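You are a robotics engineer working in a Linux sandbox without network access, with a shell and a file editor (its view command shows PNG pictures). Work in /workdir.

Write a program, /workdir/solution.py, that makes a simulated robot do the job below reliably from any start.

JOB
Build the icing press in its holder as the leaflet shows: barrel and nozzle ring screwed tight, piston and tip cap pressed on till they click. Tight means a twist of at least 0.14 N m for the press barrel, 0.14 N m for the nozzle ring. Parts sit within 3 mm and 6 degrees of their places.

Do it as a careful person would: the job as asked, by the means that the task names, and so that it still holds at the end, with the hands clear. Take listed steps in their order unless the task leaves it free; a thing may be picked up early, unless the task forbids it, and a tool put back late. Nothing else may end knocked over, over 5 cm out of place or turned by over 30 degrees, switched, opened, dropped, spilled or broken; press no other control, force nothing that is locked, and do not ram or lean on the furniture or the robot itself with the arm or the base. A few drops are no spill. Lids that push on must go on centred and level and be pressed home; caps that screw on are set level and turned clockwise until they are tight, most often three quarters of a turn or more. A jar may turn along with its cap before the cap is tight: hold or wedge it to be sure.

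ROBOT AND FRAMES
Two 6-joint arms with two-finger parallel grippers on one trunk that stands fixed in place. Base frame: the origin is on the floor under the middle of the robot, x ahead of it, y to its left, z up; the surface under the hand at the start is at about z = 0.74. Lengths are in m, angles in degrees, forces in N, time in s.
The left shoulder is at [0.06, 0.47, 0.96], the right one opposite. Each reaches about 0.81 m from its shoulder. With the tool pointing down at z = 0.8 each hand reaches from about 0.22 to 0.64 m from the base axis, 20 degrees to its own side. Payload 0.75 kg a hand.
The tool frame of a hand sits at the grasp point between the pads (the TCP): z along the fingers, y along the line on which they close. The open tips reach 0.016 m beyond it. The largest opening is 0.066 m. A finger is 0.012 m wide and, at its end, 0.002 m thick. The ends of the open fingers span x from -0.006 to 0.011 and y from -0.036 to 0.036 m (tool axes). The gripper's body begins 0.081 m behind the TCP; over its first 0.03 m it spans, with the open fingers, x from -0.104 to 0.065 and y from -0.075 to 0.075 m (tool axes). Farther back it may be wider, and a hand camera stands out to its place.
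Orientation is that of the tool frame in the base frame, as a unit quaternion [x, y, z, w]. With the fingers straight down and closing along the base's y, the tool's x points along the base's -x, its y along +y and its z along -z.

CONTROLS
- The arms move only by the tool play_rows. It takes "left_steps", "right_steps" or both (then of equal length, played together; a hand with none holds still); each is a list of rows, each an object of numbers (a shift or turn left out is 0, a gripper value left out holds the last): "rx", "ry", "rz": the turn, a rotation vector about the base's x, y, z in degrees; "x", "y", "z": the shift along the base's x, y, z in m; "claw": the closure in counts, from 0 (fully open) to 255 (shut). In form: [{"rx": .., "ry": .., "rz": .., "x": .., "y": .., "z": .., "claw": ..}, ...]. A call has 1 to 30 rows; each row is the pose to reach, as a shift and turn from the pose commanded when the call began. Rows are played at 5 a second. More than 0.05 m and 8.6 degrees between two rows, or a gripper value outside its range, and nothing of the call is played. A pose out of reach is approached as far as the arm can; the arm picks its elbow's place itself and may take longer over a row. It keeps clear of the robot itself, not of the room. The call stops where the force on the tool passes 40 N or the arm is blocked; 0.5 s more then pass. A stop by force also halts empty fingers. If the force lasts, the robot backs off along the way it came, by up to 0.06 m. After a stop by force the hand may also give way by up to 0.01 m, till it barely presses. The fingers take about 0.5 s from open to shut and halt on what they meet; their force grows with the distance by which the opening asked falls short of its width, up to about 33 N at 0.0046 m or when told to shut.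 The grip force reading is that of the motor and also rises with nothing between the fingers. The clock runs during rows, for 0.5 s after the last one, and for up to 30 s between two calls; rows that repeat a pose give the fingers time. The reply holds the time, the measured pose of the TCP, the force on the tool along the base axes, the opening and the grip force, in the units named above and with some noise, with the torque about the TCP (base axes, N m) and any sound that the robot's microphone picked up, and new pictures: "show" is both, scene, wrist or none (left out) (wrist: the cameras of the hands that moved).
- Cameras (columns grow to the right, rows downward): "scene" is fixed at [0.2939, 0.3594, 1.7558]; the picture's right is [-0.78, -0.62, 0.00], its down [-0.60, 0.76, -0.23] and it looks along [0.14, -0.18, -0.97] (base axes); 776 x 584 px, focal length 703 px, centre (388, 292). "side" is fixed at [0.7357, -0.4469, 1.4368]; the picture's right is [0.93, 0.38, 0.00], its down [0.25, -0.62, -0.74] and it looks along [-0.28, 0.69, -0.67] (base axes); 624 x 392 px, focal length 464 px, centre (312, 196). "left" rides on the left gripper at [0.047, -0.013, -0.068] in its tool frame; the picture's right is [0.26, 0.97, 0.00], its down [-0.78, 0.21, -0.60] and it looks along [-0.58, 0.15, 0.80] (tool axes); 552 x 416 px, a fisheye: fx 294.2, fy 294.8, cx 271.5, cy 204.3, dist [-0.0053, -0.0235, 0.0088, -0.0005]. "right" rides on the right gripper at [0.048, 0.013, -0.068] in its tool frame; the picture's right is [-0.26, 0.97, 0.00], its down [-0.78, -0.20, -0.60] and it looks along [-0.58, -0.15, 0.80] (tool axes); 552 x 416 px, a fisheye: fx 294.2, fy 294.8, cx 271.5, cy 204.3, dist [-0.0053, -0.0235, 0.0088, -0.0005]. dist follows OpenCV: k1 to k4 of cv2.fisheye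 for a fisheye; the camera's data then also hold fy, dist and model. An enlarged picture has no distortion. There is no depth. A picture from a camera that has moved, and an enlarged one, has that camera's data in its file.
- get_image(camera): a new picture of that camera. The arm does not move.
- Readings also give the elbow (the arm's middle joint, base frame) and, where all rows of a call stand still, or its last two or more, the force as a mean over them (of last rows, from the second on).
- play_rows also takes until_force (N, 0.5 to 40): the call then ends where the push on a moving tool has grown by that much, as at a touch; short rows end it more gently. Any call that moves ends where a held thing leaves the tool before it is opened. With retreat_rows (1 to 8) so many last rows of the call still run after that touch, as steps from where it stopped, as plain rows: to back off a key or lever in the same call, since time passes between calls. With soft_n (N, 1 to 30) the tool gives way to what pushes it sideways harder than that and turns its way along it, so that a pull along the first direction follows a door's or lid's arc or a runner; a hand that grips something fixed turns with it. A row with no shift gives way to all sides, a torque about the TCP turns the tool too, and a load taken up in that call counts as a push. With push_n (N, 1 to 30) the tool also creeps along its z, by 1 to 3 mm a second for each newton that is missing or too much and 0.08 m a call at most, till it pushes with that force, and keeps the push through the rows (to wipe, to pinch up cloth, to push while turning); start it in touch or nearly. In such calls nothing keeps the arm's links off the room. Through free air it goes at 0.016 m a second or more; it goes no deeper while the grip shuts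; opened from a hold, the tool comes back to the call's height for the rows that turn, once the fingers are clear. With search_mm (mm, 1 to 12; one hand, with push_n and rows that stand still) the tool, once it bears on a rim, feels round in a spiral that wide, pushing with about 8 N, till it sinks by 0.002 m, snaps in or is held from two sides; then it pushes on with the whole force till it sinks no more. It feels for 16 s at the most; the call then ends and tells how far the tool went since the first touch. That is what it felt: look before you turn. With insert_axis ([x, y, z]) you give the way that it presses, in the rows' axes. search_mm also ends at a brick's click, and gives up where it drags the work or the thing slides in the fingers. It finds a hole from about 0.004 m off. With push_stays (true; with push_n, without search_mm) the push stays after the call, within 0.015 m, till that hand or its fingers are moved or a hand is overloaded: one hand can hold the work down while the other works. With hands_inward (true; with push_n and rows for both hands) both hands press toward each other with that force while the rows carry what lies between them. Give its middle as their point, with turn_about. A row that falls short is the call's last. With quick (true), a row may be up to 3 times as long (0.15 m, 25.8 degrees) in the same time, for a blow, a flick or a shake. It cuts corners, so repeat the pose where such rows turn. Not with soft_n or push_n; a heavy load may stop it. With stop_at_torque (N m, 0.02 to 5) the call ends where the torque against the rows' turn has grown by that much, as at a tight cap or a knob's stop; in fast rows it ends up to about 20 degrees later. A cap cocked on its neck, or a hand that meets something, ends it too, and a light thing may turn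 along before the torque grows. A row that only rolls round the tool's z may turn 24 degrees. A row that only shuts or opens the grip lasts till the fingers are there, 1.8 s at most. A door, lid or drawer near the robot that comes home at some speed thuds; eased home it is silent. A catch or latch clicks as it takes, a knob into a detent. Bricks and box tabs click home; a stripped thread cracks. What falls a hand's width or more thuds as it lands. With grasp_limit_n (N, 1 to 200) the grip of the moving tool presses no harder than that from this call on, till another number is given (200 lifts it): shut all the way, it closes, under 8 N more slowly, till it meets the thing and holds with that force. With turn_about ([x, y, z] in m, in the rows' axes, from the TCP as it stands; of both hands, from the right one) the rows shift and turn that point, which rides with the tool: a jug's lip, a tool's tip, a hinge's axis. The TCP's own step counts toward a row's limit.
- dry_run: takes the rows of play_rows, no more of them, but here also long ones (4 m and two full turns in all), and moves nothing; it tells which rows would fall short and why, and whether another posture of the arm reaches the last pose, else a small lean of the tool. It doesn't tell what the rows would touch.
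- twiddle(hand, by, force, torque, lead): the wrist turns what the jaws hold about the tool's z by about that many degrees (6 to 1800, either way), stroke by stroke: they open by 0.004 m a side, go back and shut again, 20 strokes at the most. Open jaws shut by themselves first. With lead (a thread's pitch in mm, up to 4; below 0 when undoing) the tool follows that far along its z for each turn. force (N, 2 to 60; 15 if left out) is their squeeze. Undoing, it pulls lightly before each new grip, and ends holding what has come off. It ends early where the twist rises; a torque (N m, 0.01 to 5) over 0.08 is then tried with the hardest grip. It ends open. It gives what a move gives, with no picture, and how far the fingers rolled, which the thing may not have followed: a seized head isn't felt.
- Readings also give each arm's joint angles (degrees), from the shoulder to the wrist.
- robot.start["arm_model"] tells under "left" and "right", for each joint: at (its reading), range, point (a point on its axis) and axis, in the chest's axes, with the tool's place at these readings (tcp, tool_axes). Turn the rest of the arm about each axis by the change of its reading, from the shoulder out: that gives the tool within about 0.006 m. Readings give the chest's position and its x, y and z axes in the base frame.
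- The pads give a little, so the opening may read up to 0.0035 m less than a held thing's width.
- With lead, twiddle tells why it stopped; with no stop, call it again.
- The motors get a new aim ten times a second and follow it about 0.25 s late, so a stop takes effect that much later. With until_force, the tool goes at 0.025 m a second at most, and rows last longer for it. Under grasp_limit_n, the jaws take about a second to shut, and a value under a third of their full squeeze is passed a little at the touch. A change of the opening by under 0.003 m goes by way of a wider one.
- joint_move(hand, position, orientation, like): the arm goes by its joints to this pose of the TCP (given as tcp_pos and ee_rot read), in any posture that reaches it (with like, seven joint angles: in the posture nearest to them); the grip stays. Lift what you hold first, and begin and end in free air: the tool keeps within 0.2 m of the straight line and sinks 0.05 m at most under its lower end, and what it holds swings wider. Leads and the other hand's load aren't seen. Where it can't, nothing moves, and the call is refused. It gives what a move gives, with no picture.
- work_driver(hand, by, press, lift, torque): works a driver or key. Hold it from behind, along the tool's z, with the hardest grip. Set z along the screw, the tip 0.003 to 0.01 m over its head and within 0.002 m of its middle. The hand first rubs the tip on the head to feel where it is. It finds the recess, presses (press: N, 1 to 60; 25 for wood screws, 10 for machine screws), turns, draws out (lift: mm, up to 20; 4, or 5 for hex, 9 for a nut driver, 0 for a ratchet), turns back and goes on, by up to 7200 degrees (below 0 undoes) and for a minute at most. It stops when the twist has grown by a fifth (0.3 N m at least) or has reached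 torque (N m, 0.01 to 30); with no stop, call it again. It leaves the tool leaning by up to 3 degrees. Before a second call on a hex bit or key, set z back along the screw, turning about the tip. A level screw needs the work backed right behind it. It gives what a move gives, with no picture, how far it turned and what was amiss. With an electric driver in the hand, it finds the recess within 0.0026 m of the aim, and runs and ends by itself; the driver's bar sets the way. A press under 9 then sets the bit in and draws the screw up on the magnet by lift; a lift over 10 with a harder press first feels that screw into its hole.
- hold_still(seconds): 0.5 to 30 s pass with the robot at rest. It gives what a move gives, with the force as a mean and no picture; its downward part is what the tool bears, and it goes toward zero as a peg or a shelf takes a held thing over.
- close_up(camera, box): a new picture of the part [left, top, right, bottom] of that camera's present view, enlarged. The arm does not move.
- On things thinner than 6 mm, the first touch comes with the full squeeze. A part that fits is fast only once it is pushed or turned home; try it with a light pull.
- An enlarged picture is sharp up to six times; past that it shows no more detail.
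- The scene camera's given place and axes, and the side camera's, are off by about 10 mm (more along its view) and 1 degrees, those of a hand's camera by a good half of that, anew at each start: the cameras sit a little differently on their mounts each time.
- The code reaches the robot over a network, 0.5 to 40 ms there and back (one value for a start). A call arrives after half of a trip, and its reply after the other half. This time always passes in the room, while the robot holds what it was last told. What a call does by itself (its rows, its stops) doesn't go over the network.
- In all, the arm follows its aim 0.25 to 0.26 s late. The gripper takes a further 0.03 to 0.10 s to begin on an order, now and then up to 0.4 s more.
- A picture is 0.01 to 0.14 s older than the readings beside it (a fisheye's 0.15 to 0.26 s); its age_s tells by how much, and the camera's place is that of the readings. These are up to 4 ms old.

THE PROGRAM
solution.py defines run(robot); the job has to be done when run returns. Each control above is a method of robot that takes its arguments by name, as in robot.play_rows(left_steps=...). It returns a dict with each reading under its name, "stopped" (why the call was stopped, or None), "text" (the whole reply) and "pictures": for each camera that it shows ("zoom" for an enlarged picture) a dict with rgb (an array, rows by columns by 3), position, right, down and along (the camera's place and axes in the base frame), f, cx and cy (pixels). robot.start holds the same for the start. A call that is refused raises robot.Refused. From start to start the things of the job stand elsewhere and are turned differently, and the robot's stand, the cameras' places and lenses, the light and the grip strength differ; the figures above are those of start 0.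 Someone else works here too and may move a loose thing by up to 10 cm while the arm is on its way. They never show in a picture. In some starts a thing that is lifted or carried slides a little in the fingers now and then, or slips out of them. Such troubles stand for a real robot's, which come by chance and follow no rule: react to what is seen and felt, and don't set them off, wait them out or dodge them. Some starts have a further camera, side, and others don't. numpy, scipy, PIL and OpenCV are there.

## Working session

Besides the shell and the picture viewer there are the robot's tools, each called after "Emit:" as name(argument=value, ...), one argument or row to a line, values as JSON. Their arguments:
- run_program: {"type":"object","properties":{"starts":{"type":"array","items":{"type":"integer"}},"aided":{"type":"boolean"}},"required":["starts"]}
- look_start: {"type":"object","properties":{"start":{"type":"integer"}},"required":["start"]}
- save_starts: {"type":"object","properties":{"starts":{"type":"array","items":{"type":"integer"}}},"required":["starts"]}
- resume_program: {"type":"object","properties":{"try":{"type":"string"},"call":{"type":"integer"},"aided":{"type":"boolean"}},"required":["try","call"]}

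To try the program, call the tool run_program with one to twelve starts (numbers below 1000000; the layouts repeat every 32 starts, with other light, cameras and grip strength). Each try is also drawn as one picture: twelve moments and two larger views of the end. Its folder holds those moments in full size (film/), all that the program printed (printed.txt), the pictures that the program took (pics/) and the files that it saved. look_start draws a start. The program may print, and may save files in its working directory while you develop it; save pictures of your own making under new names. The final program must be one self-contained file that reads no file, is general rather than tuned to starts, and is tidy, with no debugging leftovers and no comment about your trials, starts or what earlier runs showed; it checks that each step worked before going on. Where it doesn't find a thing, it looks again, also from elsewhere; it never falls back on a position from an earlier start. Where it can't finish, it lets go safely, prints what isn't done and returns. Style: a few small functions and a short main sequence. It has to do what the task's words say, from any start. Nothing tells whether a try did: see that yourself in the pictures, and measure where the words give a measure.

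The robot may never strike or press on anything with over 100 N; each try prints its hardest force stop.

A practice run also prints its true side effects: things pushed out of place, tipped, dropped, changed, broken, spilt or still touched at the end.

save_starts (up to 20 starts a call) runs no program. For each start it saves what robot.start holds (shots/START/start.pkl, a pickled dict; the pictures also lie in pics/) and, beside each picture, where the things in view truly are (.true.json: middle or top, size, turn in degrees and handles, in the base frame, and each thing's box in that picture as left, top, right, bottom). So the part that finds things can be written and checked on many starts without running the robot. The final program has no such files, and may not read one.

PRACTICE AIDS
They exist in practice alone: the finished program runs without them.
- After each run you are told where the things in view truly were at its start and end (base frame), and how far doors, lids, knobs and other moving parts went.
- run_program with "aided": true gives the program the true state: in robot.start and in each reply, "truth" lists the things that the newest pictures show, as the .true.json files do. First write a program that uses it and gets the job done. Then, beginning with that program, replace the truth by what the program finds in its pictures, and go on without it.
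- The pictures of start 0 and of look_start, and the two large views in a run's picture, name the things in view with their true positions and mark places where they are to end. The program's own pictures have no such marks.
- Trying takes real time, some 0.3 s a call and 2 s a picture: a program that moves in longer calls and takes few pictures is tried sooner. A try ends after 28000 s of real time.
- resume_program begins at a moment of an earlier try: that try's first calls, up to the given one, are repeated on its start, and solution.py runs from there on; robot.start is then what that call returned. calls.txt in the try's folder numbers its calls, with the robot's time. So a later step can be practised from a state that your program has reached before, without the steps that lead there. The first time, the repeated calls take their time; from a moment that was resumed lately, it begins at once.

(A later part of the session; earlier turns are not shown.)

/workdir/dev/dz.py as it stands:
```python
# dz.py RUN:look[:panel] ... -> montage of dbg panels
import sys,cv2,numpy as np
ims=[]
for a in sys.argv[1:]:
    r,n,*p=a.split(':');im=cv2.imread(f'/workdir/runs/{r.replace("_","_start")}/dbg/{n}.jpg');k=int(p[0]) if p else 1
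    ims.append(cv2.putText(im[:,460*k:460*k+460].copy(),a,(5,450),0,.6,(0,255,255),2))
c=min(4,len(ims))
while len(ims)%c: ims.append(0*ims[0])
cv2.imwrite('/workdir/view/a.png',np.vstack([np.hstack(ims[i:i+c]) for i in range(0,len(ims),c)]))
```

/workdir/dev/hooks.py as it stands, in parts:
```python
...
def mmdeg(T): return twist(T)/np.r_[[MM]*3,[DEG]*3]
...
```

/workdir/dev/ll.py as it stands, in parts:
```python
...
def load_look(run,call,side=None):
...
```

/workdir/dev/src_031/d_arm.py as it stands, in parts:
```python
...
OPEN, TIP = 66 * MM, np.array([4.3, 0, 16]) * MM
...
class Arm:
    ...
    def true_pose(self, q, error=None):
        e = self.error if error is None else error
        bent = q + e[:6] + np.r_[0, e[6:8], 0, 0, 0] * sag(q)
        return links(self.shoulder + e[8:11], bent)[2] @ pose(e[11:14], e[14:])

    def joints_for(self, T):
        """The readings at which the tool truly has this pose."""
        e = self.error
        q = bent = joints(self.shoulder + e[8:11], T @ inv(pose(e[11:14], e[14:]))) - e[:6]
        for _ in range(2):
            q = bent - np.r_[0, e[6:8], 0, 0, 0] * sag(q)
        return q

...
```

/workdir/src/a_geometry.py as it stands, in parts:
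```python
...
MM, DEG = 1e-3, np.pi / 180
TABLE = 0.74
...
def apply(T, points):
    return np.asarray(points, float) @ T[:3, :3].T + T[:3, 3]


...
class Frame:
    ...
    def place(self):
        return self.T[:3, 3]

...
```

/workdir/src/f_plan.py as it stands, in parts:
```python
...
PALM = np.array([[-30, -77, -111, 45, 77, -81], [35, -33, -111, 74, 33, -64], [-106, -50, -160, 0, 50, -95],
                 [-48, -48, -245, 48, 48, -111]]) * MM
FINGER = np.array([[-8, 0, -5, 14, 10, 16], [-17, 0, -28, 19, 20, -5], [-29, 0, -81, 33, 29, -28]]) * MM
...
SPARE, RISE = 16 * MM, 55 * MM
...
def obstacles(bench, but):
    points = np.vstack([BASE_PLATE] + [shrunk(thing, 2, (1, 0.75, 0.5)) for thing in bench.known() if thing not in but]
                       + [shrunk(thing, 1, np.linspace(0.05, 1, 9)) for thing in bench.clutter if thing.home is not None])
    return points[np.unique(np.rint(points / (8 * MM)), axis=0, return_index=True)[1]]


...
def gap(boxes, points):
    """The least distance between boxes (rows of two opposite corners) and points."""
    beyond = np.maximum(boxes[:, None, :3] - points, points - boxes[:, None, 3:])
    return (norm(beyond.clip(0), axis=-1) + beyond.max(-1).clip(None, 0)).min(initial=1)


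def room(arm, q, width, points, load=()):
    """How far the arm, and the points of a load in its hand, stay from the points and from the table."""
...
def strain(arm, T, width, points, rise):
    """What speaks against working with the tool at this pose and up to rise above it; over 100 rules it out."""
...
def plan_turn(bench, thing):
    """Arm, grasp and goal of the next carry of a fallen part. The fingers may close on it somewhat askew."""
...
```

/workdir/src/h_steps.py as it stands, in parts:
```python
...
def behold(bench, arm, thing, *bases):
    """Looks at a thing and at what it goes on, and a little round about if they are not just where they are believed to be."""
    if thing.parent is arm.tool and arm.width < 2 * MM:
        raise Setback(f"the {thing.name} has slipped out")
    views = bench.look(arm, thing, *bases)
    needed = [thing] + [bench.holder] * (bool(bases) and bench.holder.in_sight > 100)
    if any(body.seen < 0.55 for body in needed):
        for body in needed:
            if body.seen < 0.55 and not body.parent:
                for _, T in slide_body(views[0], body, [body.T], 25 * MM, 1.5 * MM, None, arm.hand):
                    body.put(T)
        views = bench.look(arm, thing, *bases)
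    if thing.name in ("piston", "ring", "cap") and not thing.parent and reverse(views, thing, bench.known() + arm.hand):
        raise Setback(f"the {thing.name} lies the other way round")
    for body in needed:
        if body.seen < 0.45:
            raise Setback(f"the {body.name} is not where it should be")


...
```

```bash
cd /workdir; ./sm 033 60 | sed 's/SETBACK the /!/g; s/ is not where it should be/?/g; s/ lies the other way round/ FLIP/g' | cut -c1-1200
```

```text
== 033_start53 74:stopped: stopped in row 6 (right hand): the held thing left the tool; the commanded pose is now the measure 74:!right arm stopped: stopped in row 6 (right hand): the held thing left the tool; the commanded p 113:RIGHTED cap 0 157:DROP plunger tilt99 258:RIGHTED plunger 0 295:DROP barrel tilt92 395:RIGHTED barrel 0 432:DROP head tilt180 515:!head? 564:RIGHTED head 0 564:END  lowers=3
== 033_start54 78:DROP ring tilt0 120:RIGHTED ring 0 174:DROP nozzle tilt106 332:RIGHTED nozzle 0 366:DROP cap tilt180 385:!cap FLIP 459:!cap FLIP 525:!cap FLIP 662:RIGHTED cap 0 704:DROP piston tilt124 751:!right arm falls short 867:RIGHTED piston 0 867:END  lowers=6
== 033_start56 80:thud 84:DROP plunger tilt0 122:RIGHTED plunger 0 156:DROP ring tilt0 198:RIGHTED ring 0 247:DROP nozzle tilt106 268:!nozzle? 297:!nozzle? 420:RIGHTED nozzle 0 457:DROP barrel tilt92 550:RIGHTED barrel 0 550:END  lowers=2
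== 033_start57 73:thud 77:DROP plunger tilt0 116:RIGHTED plunger 0 121:stopped: stopped in row 4 (left hand): the arm was blocked (forearm on something outside); the commanded p 121:!left arm stopped: stopped in row 4 (left hand): the arm was blocked (forearm on something outs 145:!piston FLIP 174:!piston FLIP 203:!piston FLIP 235:!piston FLIP 267:!piston FLIP 296:!piston FLIP 328:!piston FLIP 357:!nozzle? 403:RIGHTED nozzle 0 441:DROP ring tilt0 483:RIGHTED ring 0 483:END  lowers=0
== 033_start59 94:DROP head tilt180 166:!head? 216:stopped: stopped in row 2 (right hand): the force on the tool passed its limit at 40 N (the readings are f 216:!right arm stopped: stopped in row 2 (right hand): the force on the tool passed its limit at 40 302:!head? 382:!head? 468:!head? 545:!head? 596:RIGHTED head 0 635:thud, stops so far: 1, the hardest at 40 N 639:DROP plunger tilt99 764:RIGHTED plunger 0 808:DROP nozzle tilt106 925:RIGHTED nozzle 0 972:DROP cap tilt180 990:!cap FLIP 1168:RIGHTED cap 0 1168:END  lowers=9
== 033_start62 76:DROP ring tilt13 105:!ring? 143:!ring? 200:RIGHTED ring 13 231:stopped: stopped in row 15 (left hand): the held thing left the tool; the commanded pose is now the measur 231:!left arm stopped: stopped in row 15 (left hand): the held thing left the tool; the commanded p 341:!plunger? 399:RIGHTED plunger 0 441:DROP nozzle tilt106 547:RIGHTED nozzle 0 579:DROP head tilt180 644:!head? 694:RIGHTED head 0 694:END  lowers=3
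```

```bash
cd /workdir; f(){ W=190 ./lg $1 $2 400 | grep -v "calib\|confirm scene \(holder\|seal\)" | grep -E "$3" | head -$4; echo; }; f 033_start57 95 "." 12;  f 033_start57 122 "piston" 9; f 033_start54 366 "cap|lowered" 34; python - <<'E'
import numpy as np
np.set_printoptions(precision=1,suppress=True,linewidth=200)
for r,c in (('033_start57',121),):
    P=np.loadtxt(f'runs/{r}/plays.txt')
    for p in P[(P[:,0]>c-9)&(P[:,0]<c+5)]: print(int(p[0]),int(p[1]),p[8:14],p[14:17],p[20],p[22:25])
E
sed -n 121p runs/033_start57/calls.txt | cut -c1-300
```

```text
[95] L10 l w23.9 plunger 0.67/330 [-278.6 -399.2 -0 -0 -0] T [-278 -401] z0 tilt0 
[100] L11 l w23.9 plunger 0.88/336 [-278.4 -399.3 0 0 0] T [-278 -401] z0 tilt0 
[116] L12 l w39.9 plunger 0.83/332 [-278.5 -399.1 0 0 -0] T [-278 -401] z0 tilt0 
[116] CHECKPOINT RIGHTED plunger 0
[121] REPLY {'stopped': 'stopped in row 4 (left hand): the arm was blocked (forearm on something outside); the commanded pose is now the measured one', 'stops so far': 1, 'stopped in row 4 (
[121] SETBACK the left arm stopped: stopped in row 4 (left hand): the arm was blocked (forearm on something outside); the commanded pose is now the measured one
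[122] REPLY {'stops so far': 1}
[123] REPLY {'stops so far': 1}
[124] REPLY {'stops so far': 1}
[125] REPLY {'stops so far': 1}
[128] confirm scene head True 0.93/195 [423.3 8.5] [0.432, 0.003, 0.75]
[129] confirm scene barrel True 0.88/306 [388.3 261.5] [0.396, 0.257, 0.793]

[132] confirm scene piston True 0.76/92 [436.6 114.8] [0.447, 0.11, 0.75]
[135] TURN piston left 178->122 w[-42 -0.4] q[-58.7 57.1 79 58.5 46.8 61.3] w[18 0] q[-66.7 64.7 51.3 14 48.7 -46.6] [322.7 -55.8]
[142] L13 l w54.7 piston 0.26/152 [-48.3 -315.5 19.9 2.1 -0.5] t178 T [-46 -316] z0 tilt0 pis0.3 bar0.4
[145] L14 l w54.7 piston 0.27/150 [-48.5 -315.9 19.9 2.2 0.5] t178 T [-46 -316] z0 tilt0 pis0.3 bar0.4
[145] SETBACK the piston lies the other way round
[161] confirm scene piston True 0.76/114 [437.1 114.7] [0.447, 0.11, 0.75]
[164] TURN piston left 179->122 w[-31.2 0.8] q[-31.2 65 56 -32.6 67.7 -63.4] w[26 -0] q[-64.2 71.1 40.5 2.9 40.5 -8.1] [345.8 -112.7]
[171] L15 l w54.7 piston 0.25/128 [-46.9 -317.3 19.9 0.8 0.4] t179 T [-46 -316] z0 tilt0 pis0.2
[174] L16 l w54.7 piston 0.51/128 [-46.8 -316.6 19.9 1.2 0.2] t179 T [-46 -316] z0 tilt0 

[366] CHECKPOINT DROP cap tilt180
[375] confirm scene cap False 0.04/107 [543.1 96.6] [0.257, 0.037, 0.75]
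[376] confirm scene cap True 0.91/82 [238.7 11.2] [0.257, 0.037, 0.75]
[378] PLAN cap left tilt -24 [-58.9 66.1 51.4 -15.8 82.9 -25.3] None
[385] L30 l w41.9 cap 0.95/142 [-202.1 -13.3 0 -0 -0] T [-202 -14] z0 tilt180 
[385] SETBACK the cap lies the other way round
[403] confirm scene cap True 0.94/129 [238.8 10.8] [0.257, 0.037, 0.75]
[404] TURN cap right 179->90 w[-40.3 1.2] q[53.6 62.4 67 52.5 56.1 68.8] w[50 -0] q[37.4 45.1 114.9 110.9 41.2 -155.1] [290 -150]
[411] L31 r w42.5 cap 0.96/242 [-201 -13.5 19.7 -3.2 -0.7] t177 T [-202 -14] z0 tilt180 noz0.5
[417] L32 r w42.5 cap 0.93/244 [-201.1 -13.5 19.5 -7 -0] t173 T [-202 -14] z0 tilt180 
[436] L33 r w25 cap 0.81/248 [-147.1 -174.9 34.8 2.8 57] t85 ih [12.4 0.6 4.4 -40.6 -2.5] T [-149 -168] z19 tilt85 
[443] lowered None [0.1 0.9 -0.1] [-2.8 -3.8 8.5]
[453] L34 r w41 cap 0.81/266 [-146 -173.5 12.7 0.2 57.3] t90 T [-148 -167] z0 tilt90 
[453] TURN cap right 90->15 w[-34 0] q[61.6 66.7 53.6 -13.1 90.5 -25] w[41 0] q[37.7 56.5 78.3 42.2 69.5 -136.2] [292.2 -141.3]
[459] L35 r w41.9 cap 0.79/212 [-146.4 -174.1 13 0.2 57.3] t90 T [-148 -167] z0 tilt90 
[459] SETBACK the cap lies the other way round
[477] confirm scene cap True 0.79/135 [292.7 -130.6] [0.311, -0.116, 0.753]
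[478] TURN cap right 90->15 w[42.5 0] q[39.6 42 113.1 100 32.2 -142.3] w[-33 0] q[43.5 61.4 64.4 24.2 80.4 33.8] [292.6 -140]
[484] L36 r w41.9 cap 0.92/174 [-149.3 -157.3 13.8 0.3 -57.3] t92 T [-148 -167] z0 tilt90 
[490] L37 r w41.9 cap 0.92/170 [-149 -156.9 13 -0.1 -57.3] t92 T [-148 -167] z0 tilt90 
[505] L38 r w25.2 cap 0.89/150 [-151.5 -161.9 30 -12.8 0.6] ih [-0.7 -0 18.3 41.2 1] T [-151 -160] z26 tilt166 
[514] lowered None [-0.2 0.9 0.6] [0.2 -1 7.7]
[525] L39 r w41.2 cap 0.92/96 [-149 -162.8 0 0 0] T [-147 -161] z0 tilt180 
[525] SETBACK the cap lies the other way round
[543] confirm scene cap True 0.94/134 [292 -135.8] [0.312, -0.11, 0.75]
[544] TURN cap right 179->90 w[-43.3 1.2] q[34.9 52.3 91.6 58.7 55 46.9] w[46 -0] q[38.9 43.5 114.1 106.5 35.7 -149.6] [290 -149.9]
[550] L40 r w42.3 cap 0.92/256 [-148.2 -160.8 20.7 -1.1 -0.3] t179 T [-147 -161] z0 tilt180 
[555] L41 r w42.3 cap 0.92/258 [-147.9 -160.9 20.8 -0.9 -0.1] t179 T [-147 -161] z0 tilt180 
[573] L42 r w25.2 cap 0.81/246 [-146.4 -173 33.5 0.1 57.3] t90 ih [11.6 0.2 5 -40.2 -0.5] T [-150 -166] z17 tilt90 
[580] lowered None [0.7 1.6 -1.7] [-1.6 -2.3 8.7]
[590] L43 r w41.2 cap 0.81/266 [-149.4 -171.6 12 -0.6 57.3] t90 T [-152 -165] z-5 tilt90 
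[590] TURN cap right 90->15 w[-34 0.2] q[62 66.7 53.8 -13.7 90.6 -25] w[41 0] q[37.6 56.3 78.4 41.9 69.7 -135.9] [292.2 -141.3]
[596] L44 r w42.1 cap 0.83/216 [-149.9 -172.3 12.2 -0.8 57.3] t90 T [-152 -165] z-5 tilt90 
[601] L45 r w42.1 cap 0.90/212 [-150 -172.3 12.3 -0.7 57.3] t90 T [-152 -165] z-5 tilt90 

113 0 [-70.7  40.3  74.7  -0.4  63.4 -68.4] [ 0.1  1.  -1.9] 39.9 [211.1  32.3 867.8]
114 0 [-70.7  40.3  74.7  -0.3  63.4 -68.4] [ 0.5 -0.6 -0.7] 39.9 [211.4  32.1 867.9]
117 0 [-70.7  40.3  74.6  -0.3  63.4 -68.4] [-0.3 -0.7 -0.4] 54.7 [211.9  31.3 867.9]
122 0 [ -42.9   72.4   83.  -164.9  120.3  166.2] [ 0.1 -0.2 -0.1] 65.7 [407.8  86.7 944.5]
125 0 [ 14.  -15.5 112.   -0.4  81.4  -3.1] [-0.2 -0.5  1.2] 65.7 [ 273.2  528.1 1022.3]
121 225.8 s play_rows
```

```bash
cd /workdir && f(){ W=170 ./lg $1 $2 900 | grep -v "calib\|stops so far': 1.$\|stops so far': '1, the hardest at 40 N'.$" | grep -E "$3" | head -$4; echo; }; f 033_start54 704 "piston|SETB" 7;  f 033_start56 247 "nozzle" 16; f 033_start59 94 "head|lowered|SETB" 26; f 033_start62 76 "ring" 12;  f 033_start62 231 "plunger|lowered" 14
```

```text
[704] CHECKPOINT DROP piston tilt124
[711] confirm scene piston False 0.03/120 [497.7 243.2] [0.371, -0.022, 0.756]
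[712] confirm scene piston True 0.93/114 [353.1 -39.7] [0.371, -0.022, 0.756]
[715] TURN piston right 125->35 w[56.5 -0.5] q[40.6 56.6 89.3 101.1 41.9 -137.9] w[-33 -0] q[37.7 55.1 77.8 45.1 51.7 68.1] [352.9 -105]
[721] L54 r w54.7 piston 0.75/318 [-88.3 -64.7 20.9 0.8 -47] t125 T [-88 -73] z-13 tilt124 
[726] L55 r w54.7 piston 0.78/304 [-88.4 -64.3 21.1 0.9 -47.1] t125 T [-88 -73] z-13 tilt124 
[751] SETBACK the right arm falls short

[247] CHECKPOINT DROP nozzle tilt106
[257] confirm scene nozzle False 0.04/120 [502.8 -245.9] [0.267, -0.024, 0.751]
[258] confirm scene nozzle True 0.61/137 [263.4 4.9] [0.267, -0.024, 0.751]
[258] TURN nozzle right 105->20 w[-41 -0.4] q[52.1 55.6 81.9 52.6 49.2 58.6] w[44 0] q[51.3 62.2 68.8 44.8 64.5 -125.1] [275.9 -3.4]
[265] L22 r w48.3 nozzle 0.41/268 [-199.9 -109.9 16.9 39.1 -39] t105 T [-185 -124] z-13 tilt106 noz0.4
[268] L23 r w48.3 nozzle 0.41/268 [-199 -109.8 16.8 39 -39] t106 T [-185 -124] z-13 tilt106 noz0.4
[268] SETBACK the nozzle is not where it should be
[287] confirm scene nozzle True 0.68/138 [263.4 5.2] [0.267, -0.024, 0.751]
[287] TURN nozzle right 106->20 w[-41.9 -1.4] q[51.9 55.6 82.4 54.4 48.7 56.6] w[44 0] q[51.3 62.2 68.6 44.9 64.4 -124.7] [275.9 -3.4]
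[294] L24 r w47.3 nozzle 0.46/268 [-199.1 -109.8 16.9 39.1 -38.9] t106 T [-185 -124] z-13 tilt106 noz0.5
[297] L25 r w47.3 nozzle 0.37/268 [-201.7 -114.4 16.6 41.1 -38.6] t100 T [-185 -124] z-13 tilt106 noz0.4
[297] SETBACK the nozzle is not where it should be
[316] confirm scene nozzle True 0.63/138 [263.4 5.7] [0.267, -0.024, 0.751]
[316] TURN nozzle right 106->20 w[-41.9 -0.5] q[52.3 55.8 81.6 52.7 49.2 58.8] w[44 -0] q[51.5 62.2 68.4 44.3 64.2 -124.2] [275.9 -3.4]
[323] L26 r w47.4 nozzle 0.43/268 [-199 -109.5 17 38.7 -39] t106 T [-185 -124] z-13 tilt106 noz0.4
[326] L27 r w47.4 nozzle 0.46/268 [-199.2 -109.6 17 38.9 -38.8] t106 T [-185 -124] z-13 tilt106 noz0.5

[94] CHECKPOINT DROP head tilt180
[97] confirm scene head False 0.27/132 [539.3 -35.3] [0.542, -0.051, 0.75]
[98] confirm scene head True 0.82/132 [544.7 -40.9] [0.542, -0.051, 0.75]
[105] TURN head right 180->70 w[-39.9 -0.2] q[36.7 62.1 66.7 46.1 17.5 119] w[70 0] q[27.3 62.8 75.5 53.5 93.8 -146.8] [318.1 -144.7]
[112] L10 r w65.4 head 0.77/200 [123.2 -209.6 20 0.1 0.4] t180 T [124 -209] z0 tilt180 pis0.4
[119] L11 r w65.4 head 0.82/220 [124.4 -209.5 20.1 0.1 -0.1] t180 T [124 -209] z0 tilt180 
[141] L12 r w51.3 head 0.79/210 [-106.9 -309.1 76.6 -46.9 28] t72 ih [9.6 0 11.9 -35.4 -0.5] T [-114 -308] z14 tilt72 
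[148] lowered None [0.7 0.2 -3] [-1.2 -1.2 4]
[163] L13 r w66.1 head 0.20/191 [-101.7 -310.2 57.7 -52.4 10.9] t69 T [-48 -327] z0 tilt0 hea0.2
[166] L14 r w66.1 head 0.25/268 [-101.9 -279.8 58.6 -52.3 10] t68 T [-48 -327] z0 tilt0 hea0.2
[166] SETBACK the head is not where it should be
[177] confirm scene head False 0.09/119 [320.1 -100.4] [0.37, -0.169, 0.75]
[178] confirm scene head True 0.83/131 [369.7 -159.1] [0.37, -0.169, 0.75]
[185] TURN head right 179->70 w[47.1 0.2] q[63.8 45.4 109.3 -86.5 42 143.8] w[-62 -0] q[28.2 59 77.4 48.9 87.5 35.5] [318.1 -144.7]
[191] L15 r w66.1 head 0.48/297 [-54.2 -328.5 18.7 -4 -1.2] t176 T [-48 -327] z0 tilt0 hea0.5
[194] L16 r w66.1 head 0.69/281 [-56.1 -332.3 16.4 -0.9 -0.2] t179 T [-48 -327] z0 tilt0 
[199] L17 r w66.1 head 0.64/272 [-55.3 -332.9 15.3 -1.2 -0.1] t179 T [-48 -327] z0 tilt0 
[216] SETBACK the right arm stopped: stopped in row 2 (right hand): the force on the tool passed its limit at 40 N (the readings are from after the stop); the commanded p
[228] confirm scene head True 0.83/132 [369.8 -160.4] [0.371, -0.169, 0.75]
[235] TURN head right 178->70 w[46.5 1.2] q[63.8 48.4 107.4 -87.1 42.7 144.4] w[-62 -0] q[28.5 60.8 76.1 48.6 87.6 35.4] [318.1 -144.7]
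[241] L18 r w65.7 head 0.69/294 [-52.8 -331.5 14.4 -0.7 0.1] t179 T [-47 -327] z0 tilt0 
[249] L19 r w65.7 head 0.66/271 [-52.4 -332.6 13.9 -1.1 0.3] t179 T [-47 -327] z0 tilt0 
[273] L20 r w52.8 head 0.59/276 [-101.1 -314.9 78 -47.1 27.4] t72 ih [0.9 0.2 9.3 41.7 -0.2] T [-101 -311] z10 tilt109 
[280] lowered None [2.3 -0.7 0.9] [-0.3 -2 6.4]
[299] L21 r w66.1 head 0.16/256 [-101 -314.2 60.8 -38.9 36.8] t69 T [-84 -318] z0 tilt180 hea0.2
[302] L22 r w66.1 head 0.21/292 [-68.9 -309.1 60.6 -33.7 41.9] t70 T [-84 -318] z0 tilt180 hea0.2

[76] CHECKPOINT DROP ring tilt13
[82] confirm scene ring False 0.04/85 [448.4 423.6] [0.248, 0.008, 0.754]
[83] confirm scene ring True 0.84/157 [246.6 19.9] [0.248, 0.008, 0.754]
[87] PLAN ring left tilt 24 [-62.1 69.6 44.3 -15.3 86.9 147.4] None
[94] L10 l w59.9 ring 0.47/310 [-165 -97.7 0 -0 0] T [-163 -99] z-2 tilt13 rin0.5
[97] L11 l w59.9 ring 0.48/312 [-164.8 -99 0 0 0] T [-163 -99] z-2 tilt13 rin0.5
[102] L12 l w59.9 ring 0.40/308 [-163.9 -99.5 -0 -0 0] T [-163 -99] z-2 tilt13 rin0.4
[105] L13 l w59.9 ring 0.36/310 [-165.6 -98.7 -0 0 0] T [-163 -99] z-2 tilt13 rin0.4
[105] SETBACK the ring is not where it should be
[120] confirm scene ring True 0.83/158 [245.6 19.8] [0.248, 0.008, 0.754]
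[124] PLAN ring right tilt 34 [58 55.2 79.6 47.3 43 -109.9] None
[130] L14 r w59.9 ring 0.51/304 [-163.4 -98 0 0 0] T [-163 -99] z-2 tilt13 

[239] confirm scene plunger False 0.05/166 [264.9 338.5] [0.249, 0.188, 0.751]
[240] confirm scene plunger True 0.68/166 [257 247.1] [0.249, 0.188, 0.751]
[245] TURN plunger left 104->33 w[-23.9 -0.2] q[-59.4 46.8 93.1 4.3 62.7 8] w[65 -0] q[-67.3 71 54.5 76.8 56.6 -120.2] [437.5 4.3]
[251] L27 l w24.4 plunger 0.78/222 [-149.2 125.2 19.3 -15.3 -54.3] t100 T [-162 81] z-19 tilt99 
[257] L28 l w24.4 plunger 0.73/260 [-148.6 125.1 19.1 -15.5 -54.4] t99 T [-162 81] z-19 tilt99 
[278] L29 l w7 plunger 0.36/218 [26.9 -115.7 34.2 16.4 -26.2] ih [47.4 34.3 19.3 -50 -27.1] T [37 -149] z21 tilt13 plu0.4
[293] lowered None [0.7 1.4 2.1] [0.2 3.4 5.5]
[338] L30 l w23 plunger 0.14/208 [24.7 -112.2 -0 0 -0] T [30 -146] z0 tilt0 plu0.1
[341] L31 l w23 plunger 0.22/292 [104.2 -96 0 0 -0] T [30 -146] z0 tilt0 plu0.2
[341] SETBACK the plunger is not where it should be
[355] confirm scene plunger False 0.20/166 [526.7 71.8] [0.441, -0.039, 0.789]
[356] confirm scene plunger True 0.93/173 [438.7 -28.9] [0.441, -0.039, 0.789]
[361] PLAN plunger left tilt 24 [-53.6 61.1 47.2 2.1 47.5 -14.7] None
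[368] L32 l w23.8 plunger 0.79/332 [31.9 -145.1 0 0 -0] T [30 -146] z0 tilt0 
```

```bash
cd /workdir && grep -h "look.* barrel.* t9" runs/033_start53/log.txt | cut -c1-100 | head -3; python dev/dz.py 033_56:22 033_54:35 033_54:31 033_54:54 033_59:10 033_62:27 033_53:22 033_54:44; python - <<'E'
import numpy as np
np.set_printoptions(precision=1,suppress=True,linewidth=200)
for r,c in (('033_start54',751),('033_start59',216)):
    P=np.loadtxt(f'runs/{r}/plays.txt')
    for p in P[(P[:,0]>c-21)&(P[:,0]<c+2)][::2]: print(int(p[0]),int(p[1]),p[2:8]-p[8:14],p[14:17],p[20],p[22:25])
E
```

```text
[313 532s r690] look28 l w65.9 barrel 0.84/644 [-265.6 -187.2 28.1 28.5 49.7] t92 TRUE [-240.0 -140.
[320 540s r701] look29 l w65.9 barrel 0.82/622 [-265.5 -187.4 28.0 28.6 49.6] t92 TRUE [-240.0 -140.
731 1 [-0.2 -0.4 -0.8  0.9  0.  -0.5] [-2.3 -2.2  0.7] 54.7 [351.9 -50.5 793.3]
733 1 [-0.3 -0.4 -0.8  0.9  0.1 -0.7] [-1.6 -2.1  1.9] 54.7 [353.2 -50.7 785.8]
735 1 [-0.3 -0.3  0.4 -0.4 -0.   0.5] [1.3 0.6 7.3] 54.7 [355.5 -49.  781. ]
737 1 [-0.1 -0.1  0.8  0.1 -0.5 -0.1] [1.2 0.8 8.1] 54.7 [354.2 -49.6 781. ]
739 1 [-0.1  1.   1.4 -0.5 -0.8  0.2] [ 1.6  0.9 15.7] 54.7 [357.2 -47.4 780.5]
741 1 [ 0.   1.4  1.2 -1.2 -1.   1.1] [ 1.8  1.4 17.8] 54.7 [357.3 -47.8 780.4]
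743 1 [ 0.3  1.6  0.7 -1.2 -1.2  0.9] [-0.6 -0.5 19.8] 54.7 [358.1 -46.8 780.3]
745 1 [ 0.3  1.6  0.7 -1.4 -1.3  1.4] [-2.  -1.3 18.4] 54.7 [358.1 -46.8 780.3]
747 1 [ 0.3  1.7  0.8 -1.1 -1.2  1. ] [ 0.1 -0.7 20.2] 54.9 [358.  -46.8 780.5]
749 1 [ 0.1  1.6  0.8 -0.9 -0.8  0.7] [-0.8 -0.9 18.1] 54.7 [358.6 -46.5 780.5]
751 1 [ 0.1  1.6  0.9 -0.8 -0.7  0.8] [-1.  -0.6 18.1] 54.7 [358.7 -46.5 780.5]
196 1 [-0.1 -0.5 -0.7  0.1 -0.   0.1] [-1.3 -1.   2. ] 66.1 [ 359.4 -161.3  787.7]
200 1 [-0.1 -0.3 -0.8 -0.2  0.5  0.6] [-0.9 -0.9  1.1] 66.1 [ 359.5 -162.   776.9]
202 1 [ 0.4 -1.7 -0.7  0.2  0.4 -0.5] [ 0.7  0.4 -1.4] 66.1 [ 360.8 -160.4  779.9]
204 1 [ 0.4 -0.4  0.3 -0.2  0.2  0.2] [0.2 1.3 0.8] 66.1 [ 360.5 -160.2  771.6]
206 1 [ 0.3 -0.1 -0.8 -0.2  0.1  0.7] [-4.1 -4.2  5.8] 66.1 [ 360.  -160.4  763.5]
208 1 [-0.1  0.2 -0.8 -0.4 -0.2  0.5] [-7.4 -5.7 12.6] 66.1 [ 360.2 -160.5  763.5]
210 1 [-0.3  0.5 -0.8 -0.6 -0.5  0.6] [-12.7  -7.1  18.8] 66.1 [ 360.4 -160.6  763.4]
212 1 [-0.5  0.6 -0.6 -1.  -1.   1. ] [-11.3  -5.9  20.4] 66.1 [ 360.3 -160.4  763.1]
214 1 [-0.7  0.6 -0.6 -0.8 -1.6  0.7] [-12.9 -10.2  24.3] 66.1 [ 360.4 -160.4  763.1]
217 0 [-0.1 -0.6 -0.6 -0.  -0.2 -0.1] [-0.2 -0.2  0. ] 66.1 [ 269.6  526.5 1016.6]
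```

View /workdir/view/a.png

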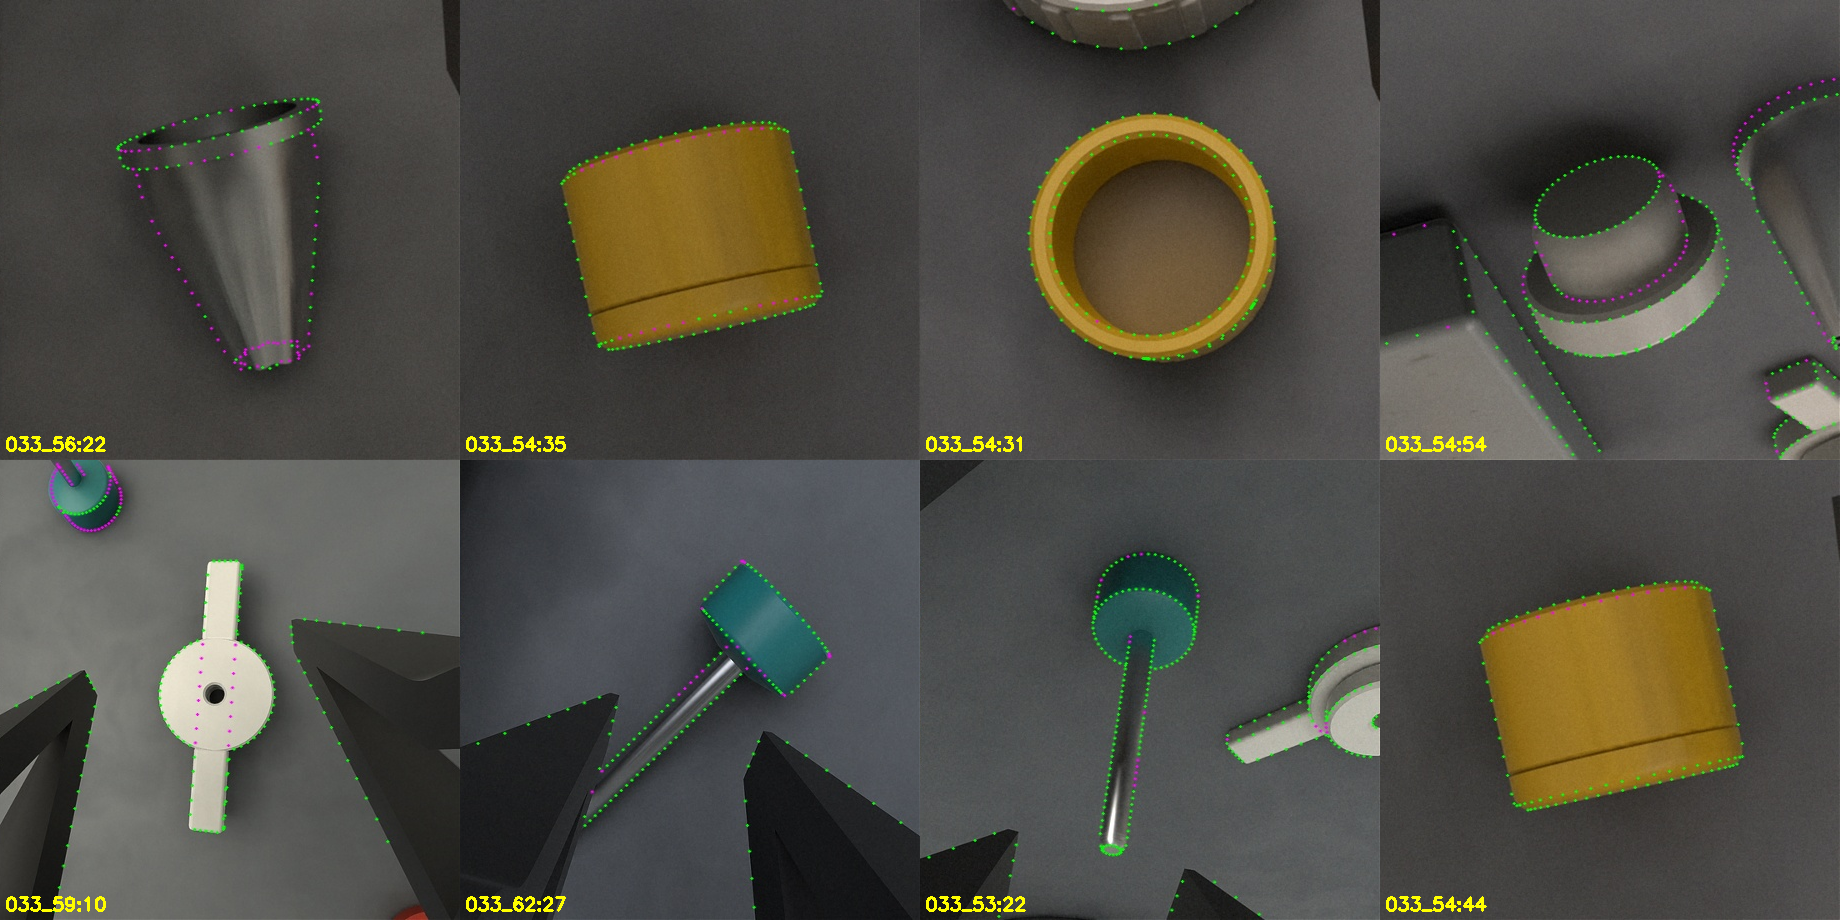

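```bash
cd /workdir && cat > /tmp/c.py <<'E'
import sys;sys.path.insert(0,'dev')
from ll import *
for run,ck,c in (('033_start54',726,747),('033_start59',199,214)):
    b,a,V=load_look(run,ck);P=np.loadtxt(f'runs/{run}/plays.txt');S=P[(P[:,0]>c-5)&(P[:,0]<=c)].mean(0)
    T=a.true_pose(S[8:14]*DEG);F,M=S[14:17],S[17:20];r=np.cross(F,M)/(F@F);print(F,M,T[:3,3],mmdeg(a.camera.local)[:3])
    for z in (0,.01,.02,.03):
        p=T[:3,3]+r;p=p+F*(TABLE+z-p[2])/F[2];print(z,p,apply(inv(T),p)/MM)
    print({n:t.place.round(3).tolist() for n,t in b.things.items() if norm(t.place-p)<.15})
E
python /tmp/c.py
```

```text
[-0.72 -0.86 19.56] [ 0.21 -0.57  0.01] [ 0.36 -0.05  0.78] [ 48.57  10.61 -73.15]
0 [ 0.39 -0.03  0.74] [ 28.36 -30.02  31.71]
0.01 [ 0.39 -0.03  0.75] [ 20.11 -29.8   26.03]
0.02 [ 0.39 -0.04  0.76] [ 11.86 -29.58  20.36]
0.03 [ 0.39 -0.04  0.77] [  3.61 -29.36  14.68]
{'holder': [0.441, 0.025, 0.74], 'piston': [0.353, -0.04, 0.761], 'seal': [0.385, -0.182, 0.74], 'nozzle': [0.312, -0.038, 0.74], 'cap': [0.289, -0.14, 0.74]}
[-12.38  -7.56  21.32] [-0.81  0.19 -0.41] [ 0.36 -0.16  0.76] [ 52.36  14.75 -80.2 ]
0 [ 0.37 -0.19  0.74] [ 12.57 -29.26  20.78]
0.01 [ 0.36 -0.19  0.75] [  8.97 -33.21   9.93]
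0.02 [ 0.35 -0.2   0.76] [  5.37 -37.16  -0.92]
0.03 [ 0.35 -0.2   0.77] [  1.77 -41.11 -11.77]
{'head': [0.366, -0.161, 0.755]}
```

```bash
cd /workdir && W=170 ./lg 033_start54 752 900 | grep -E "piston|lowered" | head -8; cat > /tmp/c.py <<'E'
import sys;sys.path.insert(0,'dev')
from ll import *
b,a,V=load_look('033_start54',726);t=b.things['piston'];pts=obstacles(b,[t]);print(len(pts))
T=a.true_pose(np.array([40.6,56.6,89.3,101.1,41.9,-137.9])*DEG);T[:3,3]+=apply(t.T,(0,0,.0045))-apply(T,TIP-[0,0,.004])
print(room(a,a.joints_for(T),.055,pts)/MM,strain(a,T,.055,pts,RISE),[apply(inv(b.holder.T)@T,TIP+[0,s*.0275,0])/MM for s in (1,-1)])
near=apply(inv(T),pts);print(gap(FINGER,np.c_[near[:,0],abs(near[:,1])-.0275,near[:,2]])/MM,gap(PALM,near)/MM)
a,h,p=plan_turn(b,t);print(a.side,np.degrees(np.arcsin(-(t.T@h)[2,:2])),p[2,2])
E
python /tmp/c.py
```

```text
[766] confirm scene piston True 0.93/115 [353 -39.7] [0.371, -0.022, 0.756]
[769] TURN piston right 125->35 w[51.9 11.8] q[41.9 55 90.8 103.5 37.9 -152.3] w[-37 -0] q[36.2 55.9 78 50.3 53.1 63.2] [352 -105.3]
[775] L56 r w55.4 piston 0.77/316 [-88.4 -65.1 21 0.9 -46.9] t125 T [-88 -73] z-13 tilt124 
[783] L57 r w55.4 piston 0.77/300 [-88.5 -64.7 21.3 1 -47.2] t125 T [-88 -73] z-13 tilt124 
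[815] L58 r w37.6 piston 0.77/276 [-87 -126.4 38 5.6 35.9] ih [1.1 -1.7 12.6 49.3 22.6] T [-86 -121] z21 tilt40 
[827] lowered None [0.6 0.4 -1] [-2.7 -3.4 4.4]
[837] L59 r w53.6 piston 0.69/300 [-84.2 -123.8 -0 0 -0] T [-84 -124] z0 tilt0 
[837] PLAN piston left tilt 24 [-55.9 65.7 50.5 -16.3 41.5 29.8] None
2963
2.9933190103039453 87.41236599402696 [array([-72.89, 111.62,  16.6 ]), array([-67.38,  56.9 ,  16.06])]
-2.0066869557474853 5.920530576570118
right [56.66 -0.52] 0.8191520442889918
```

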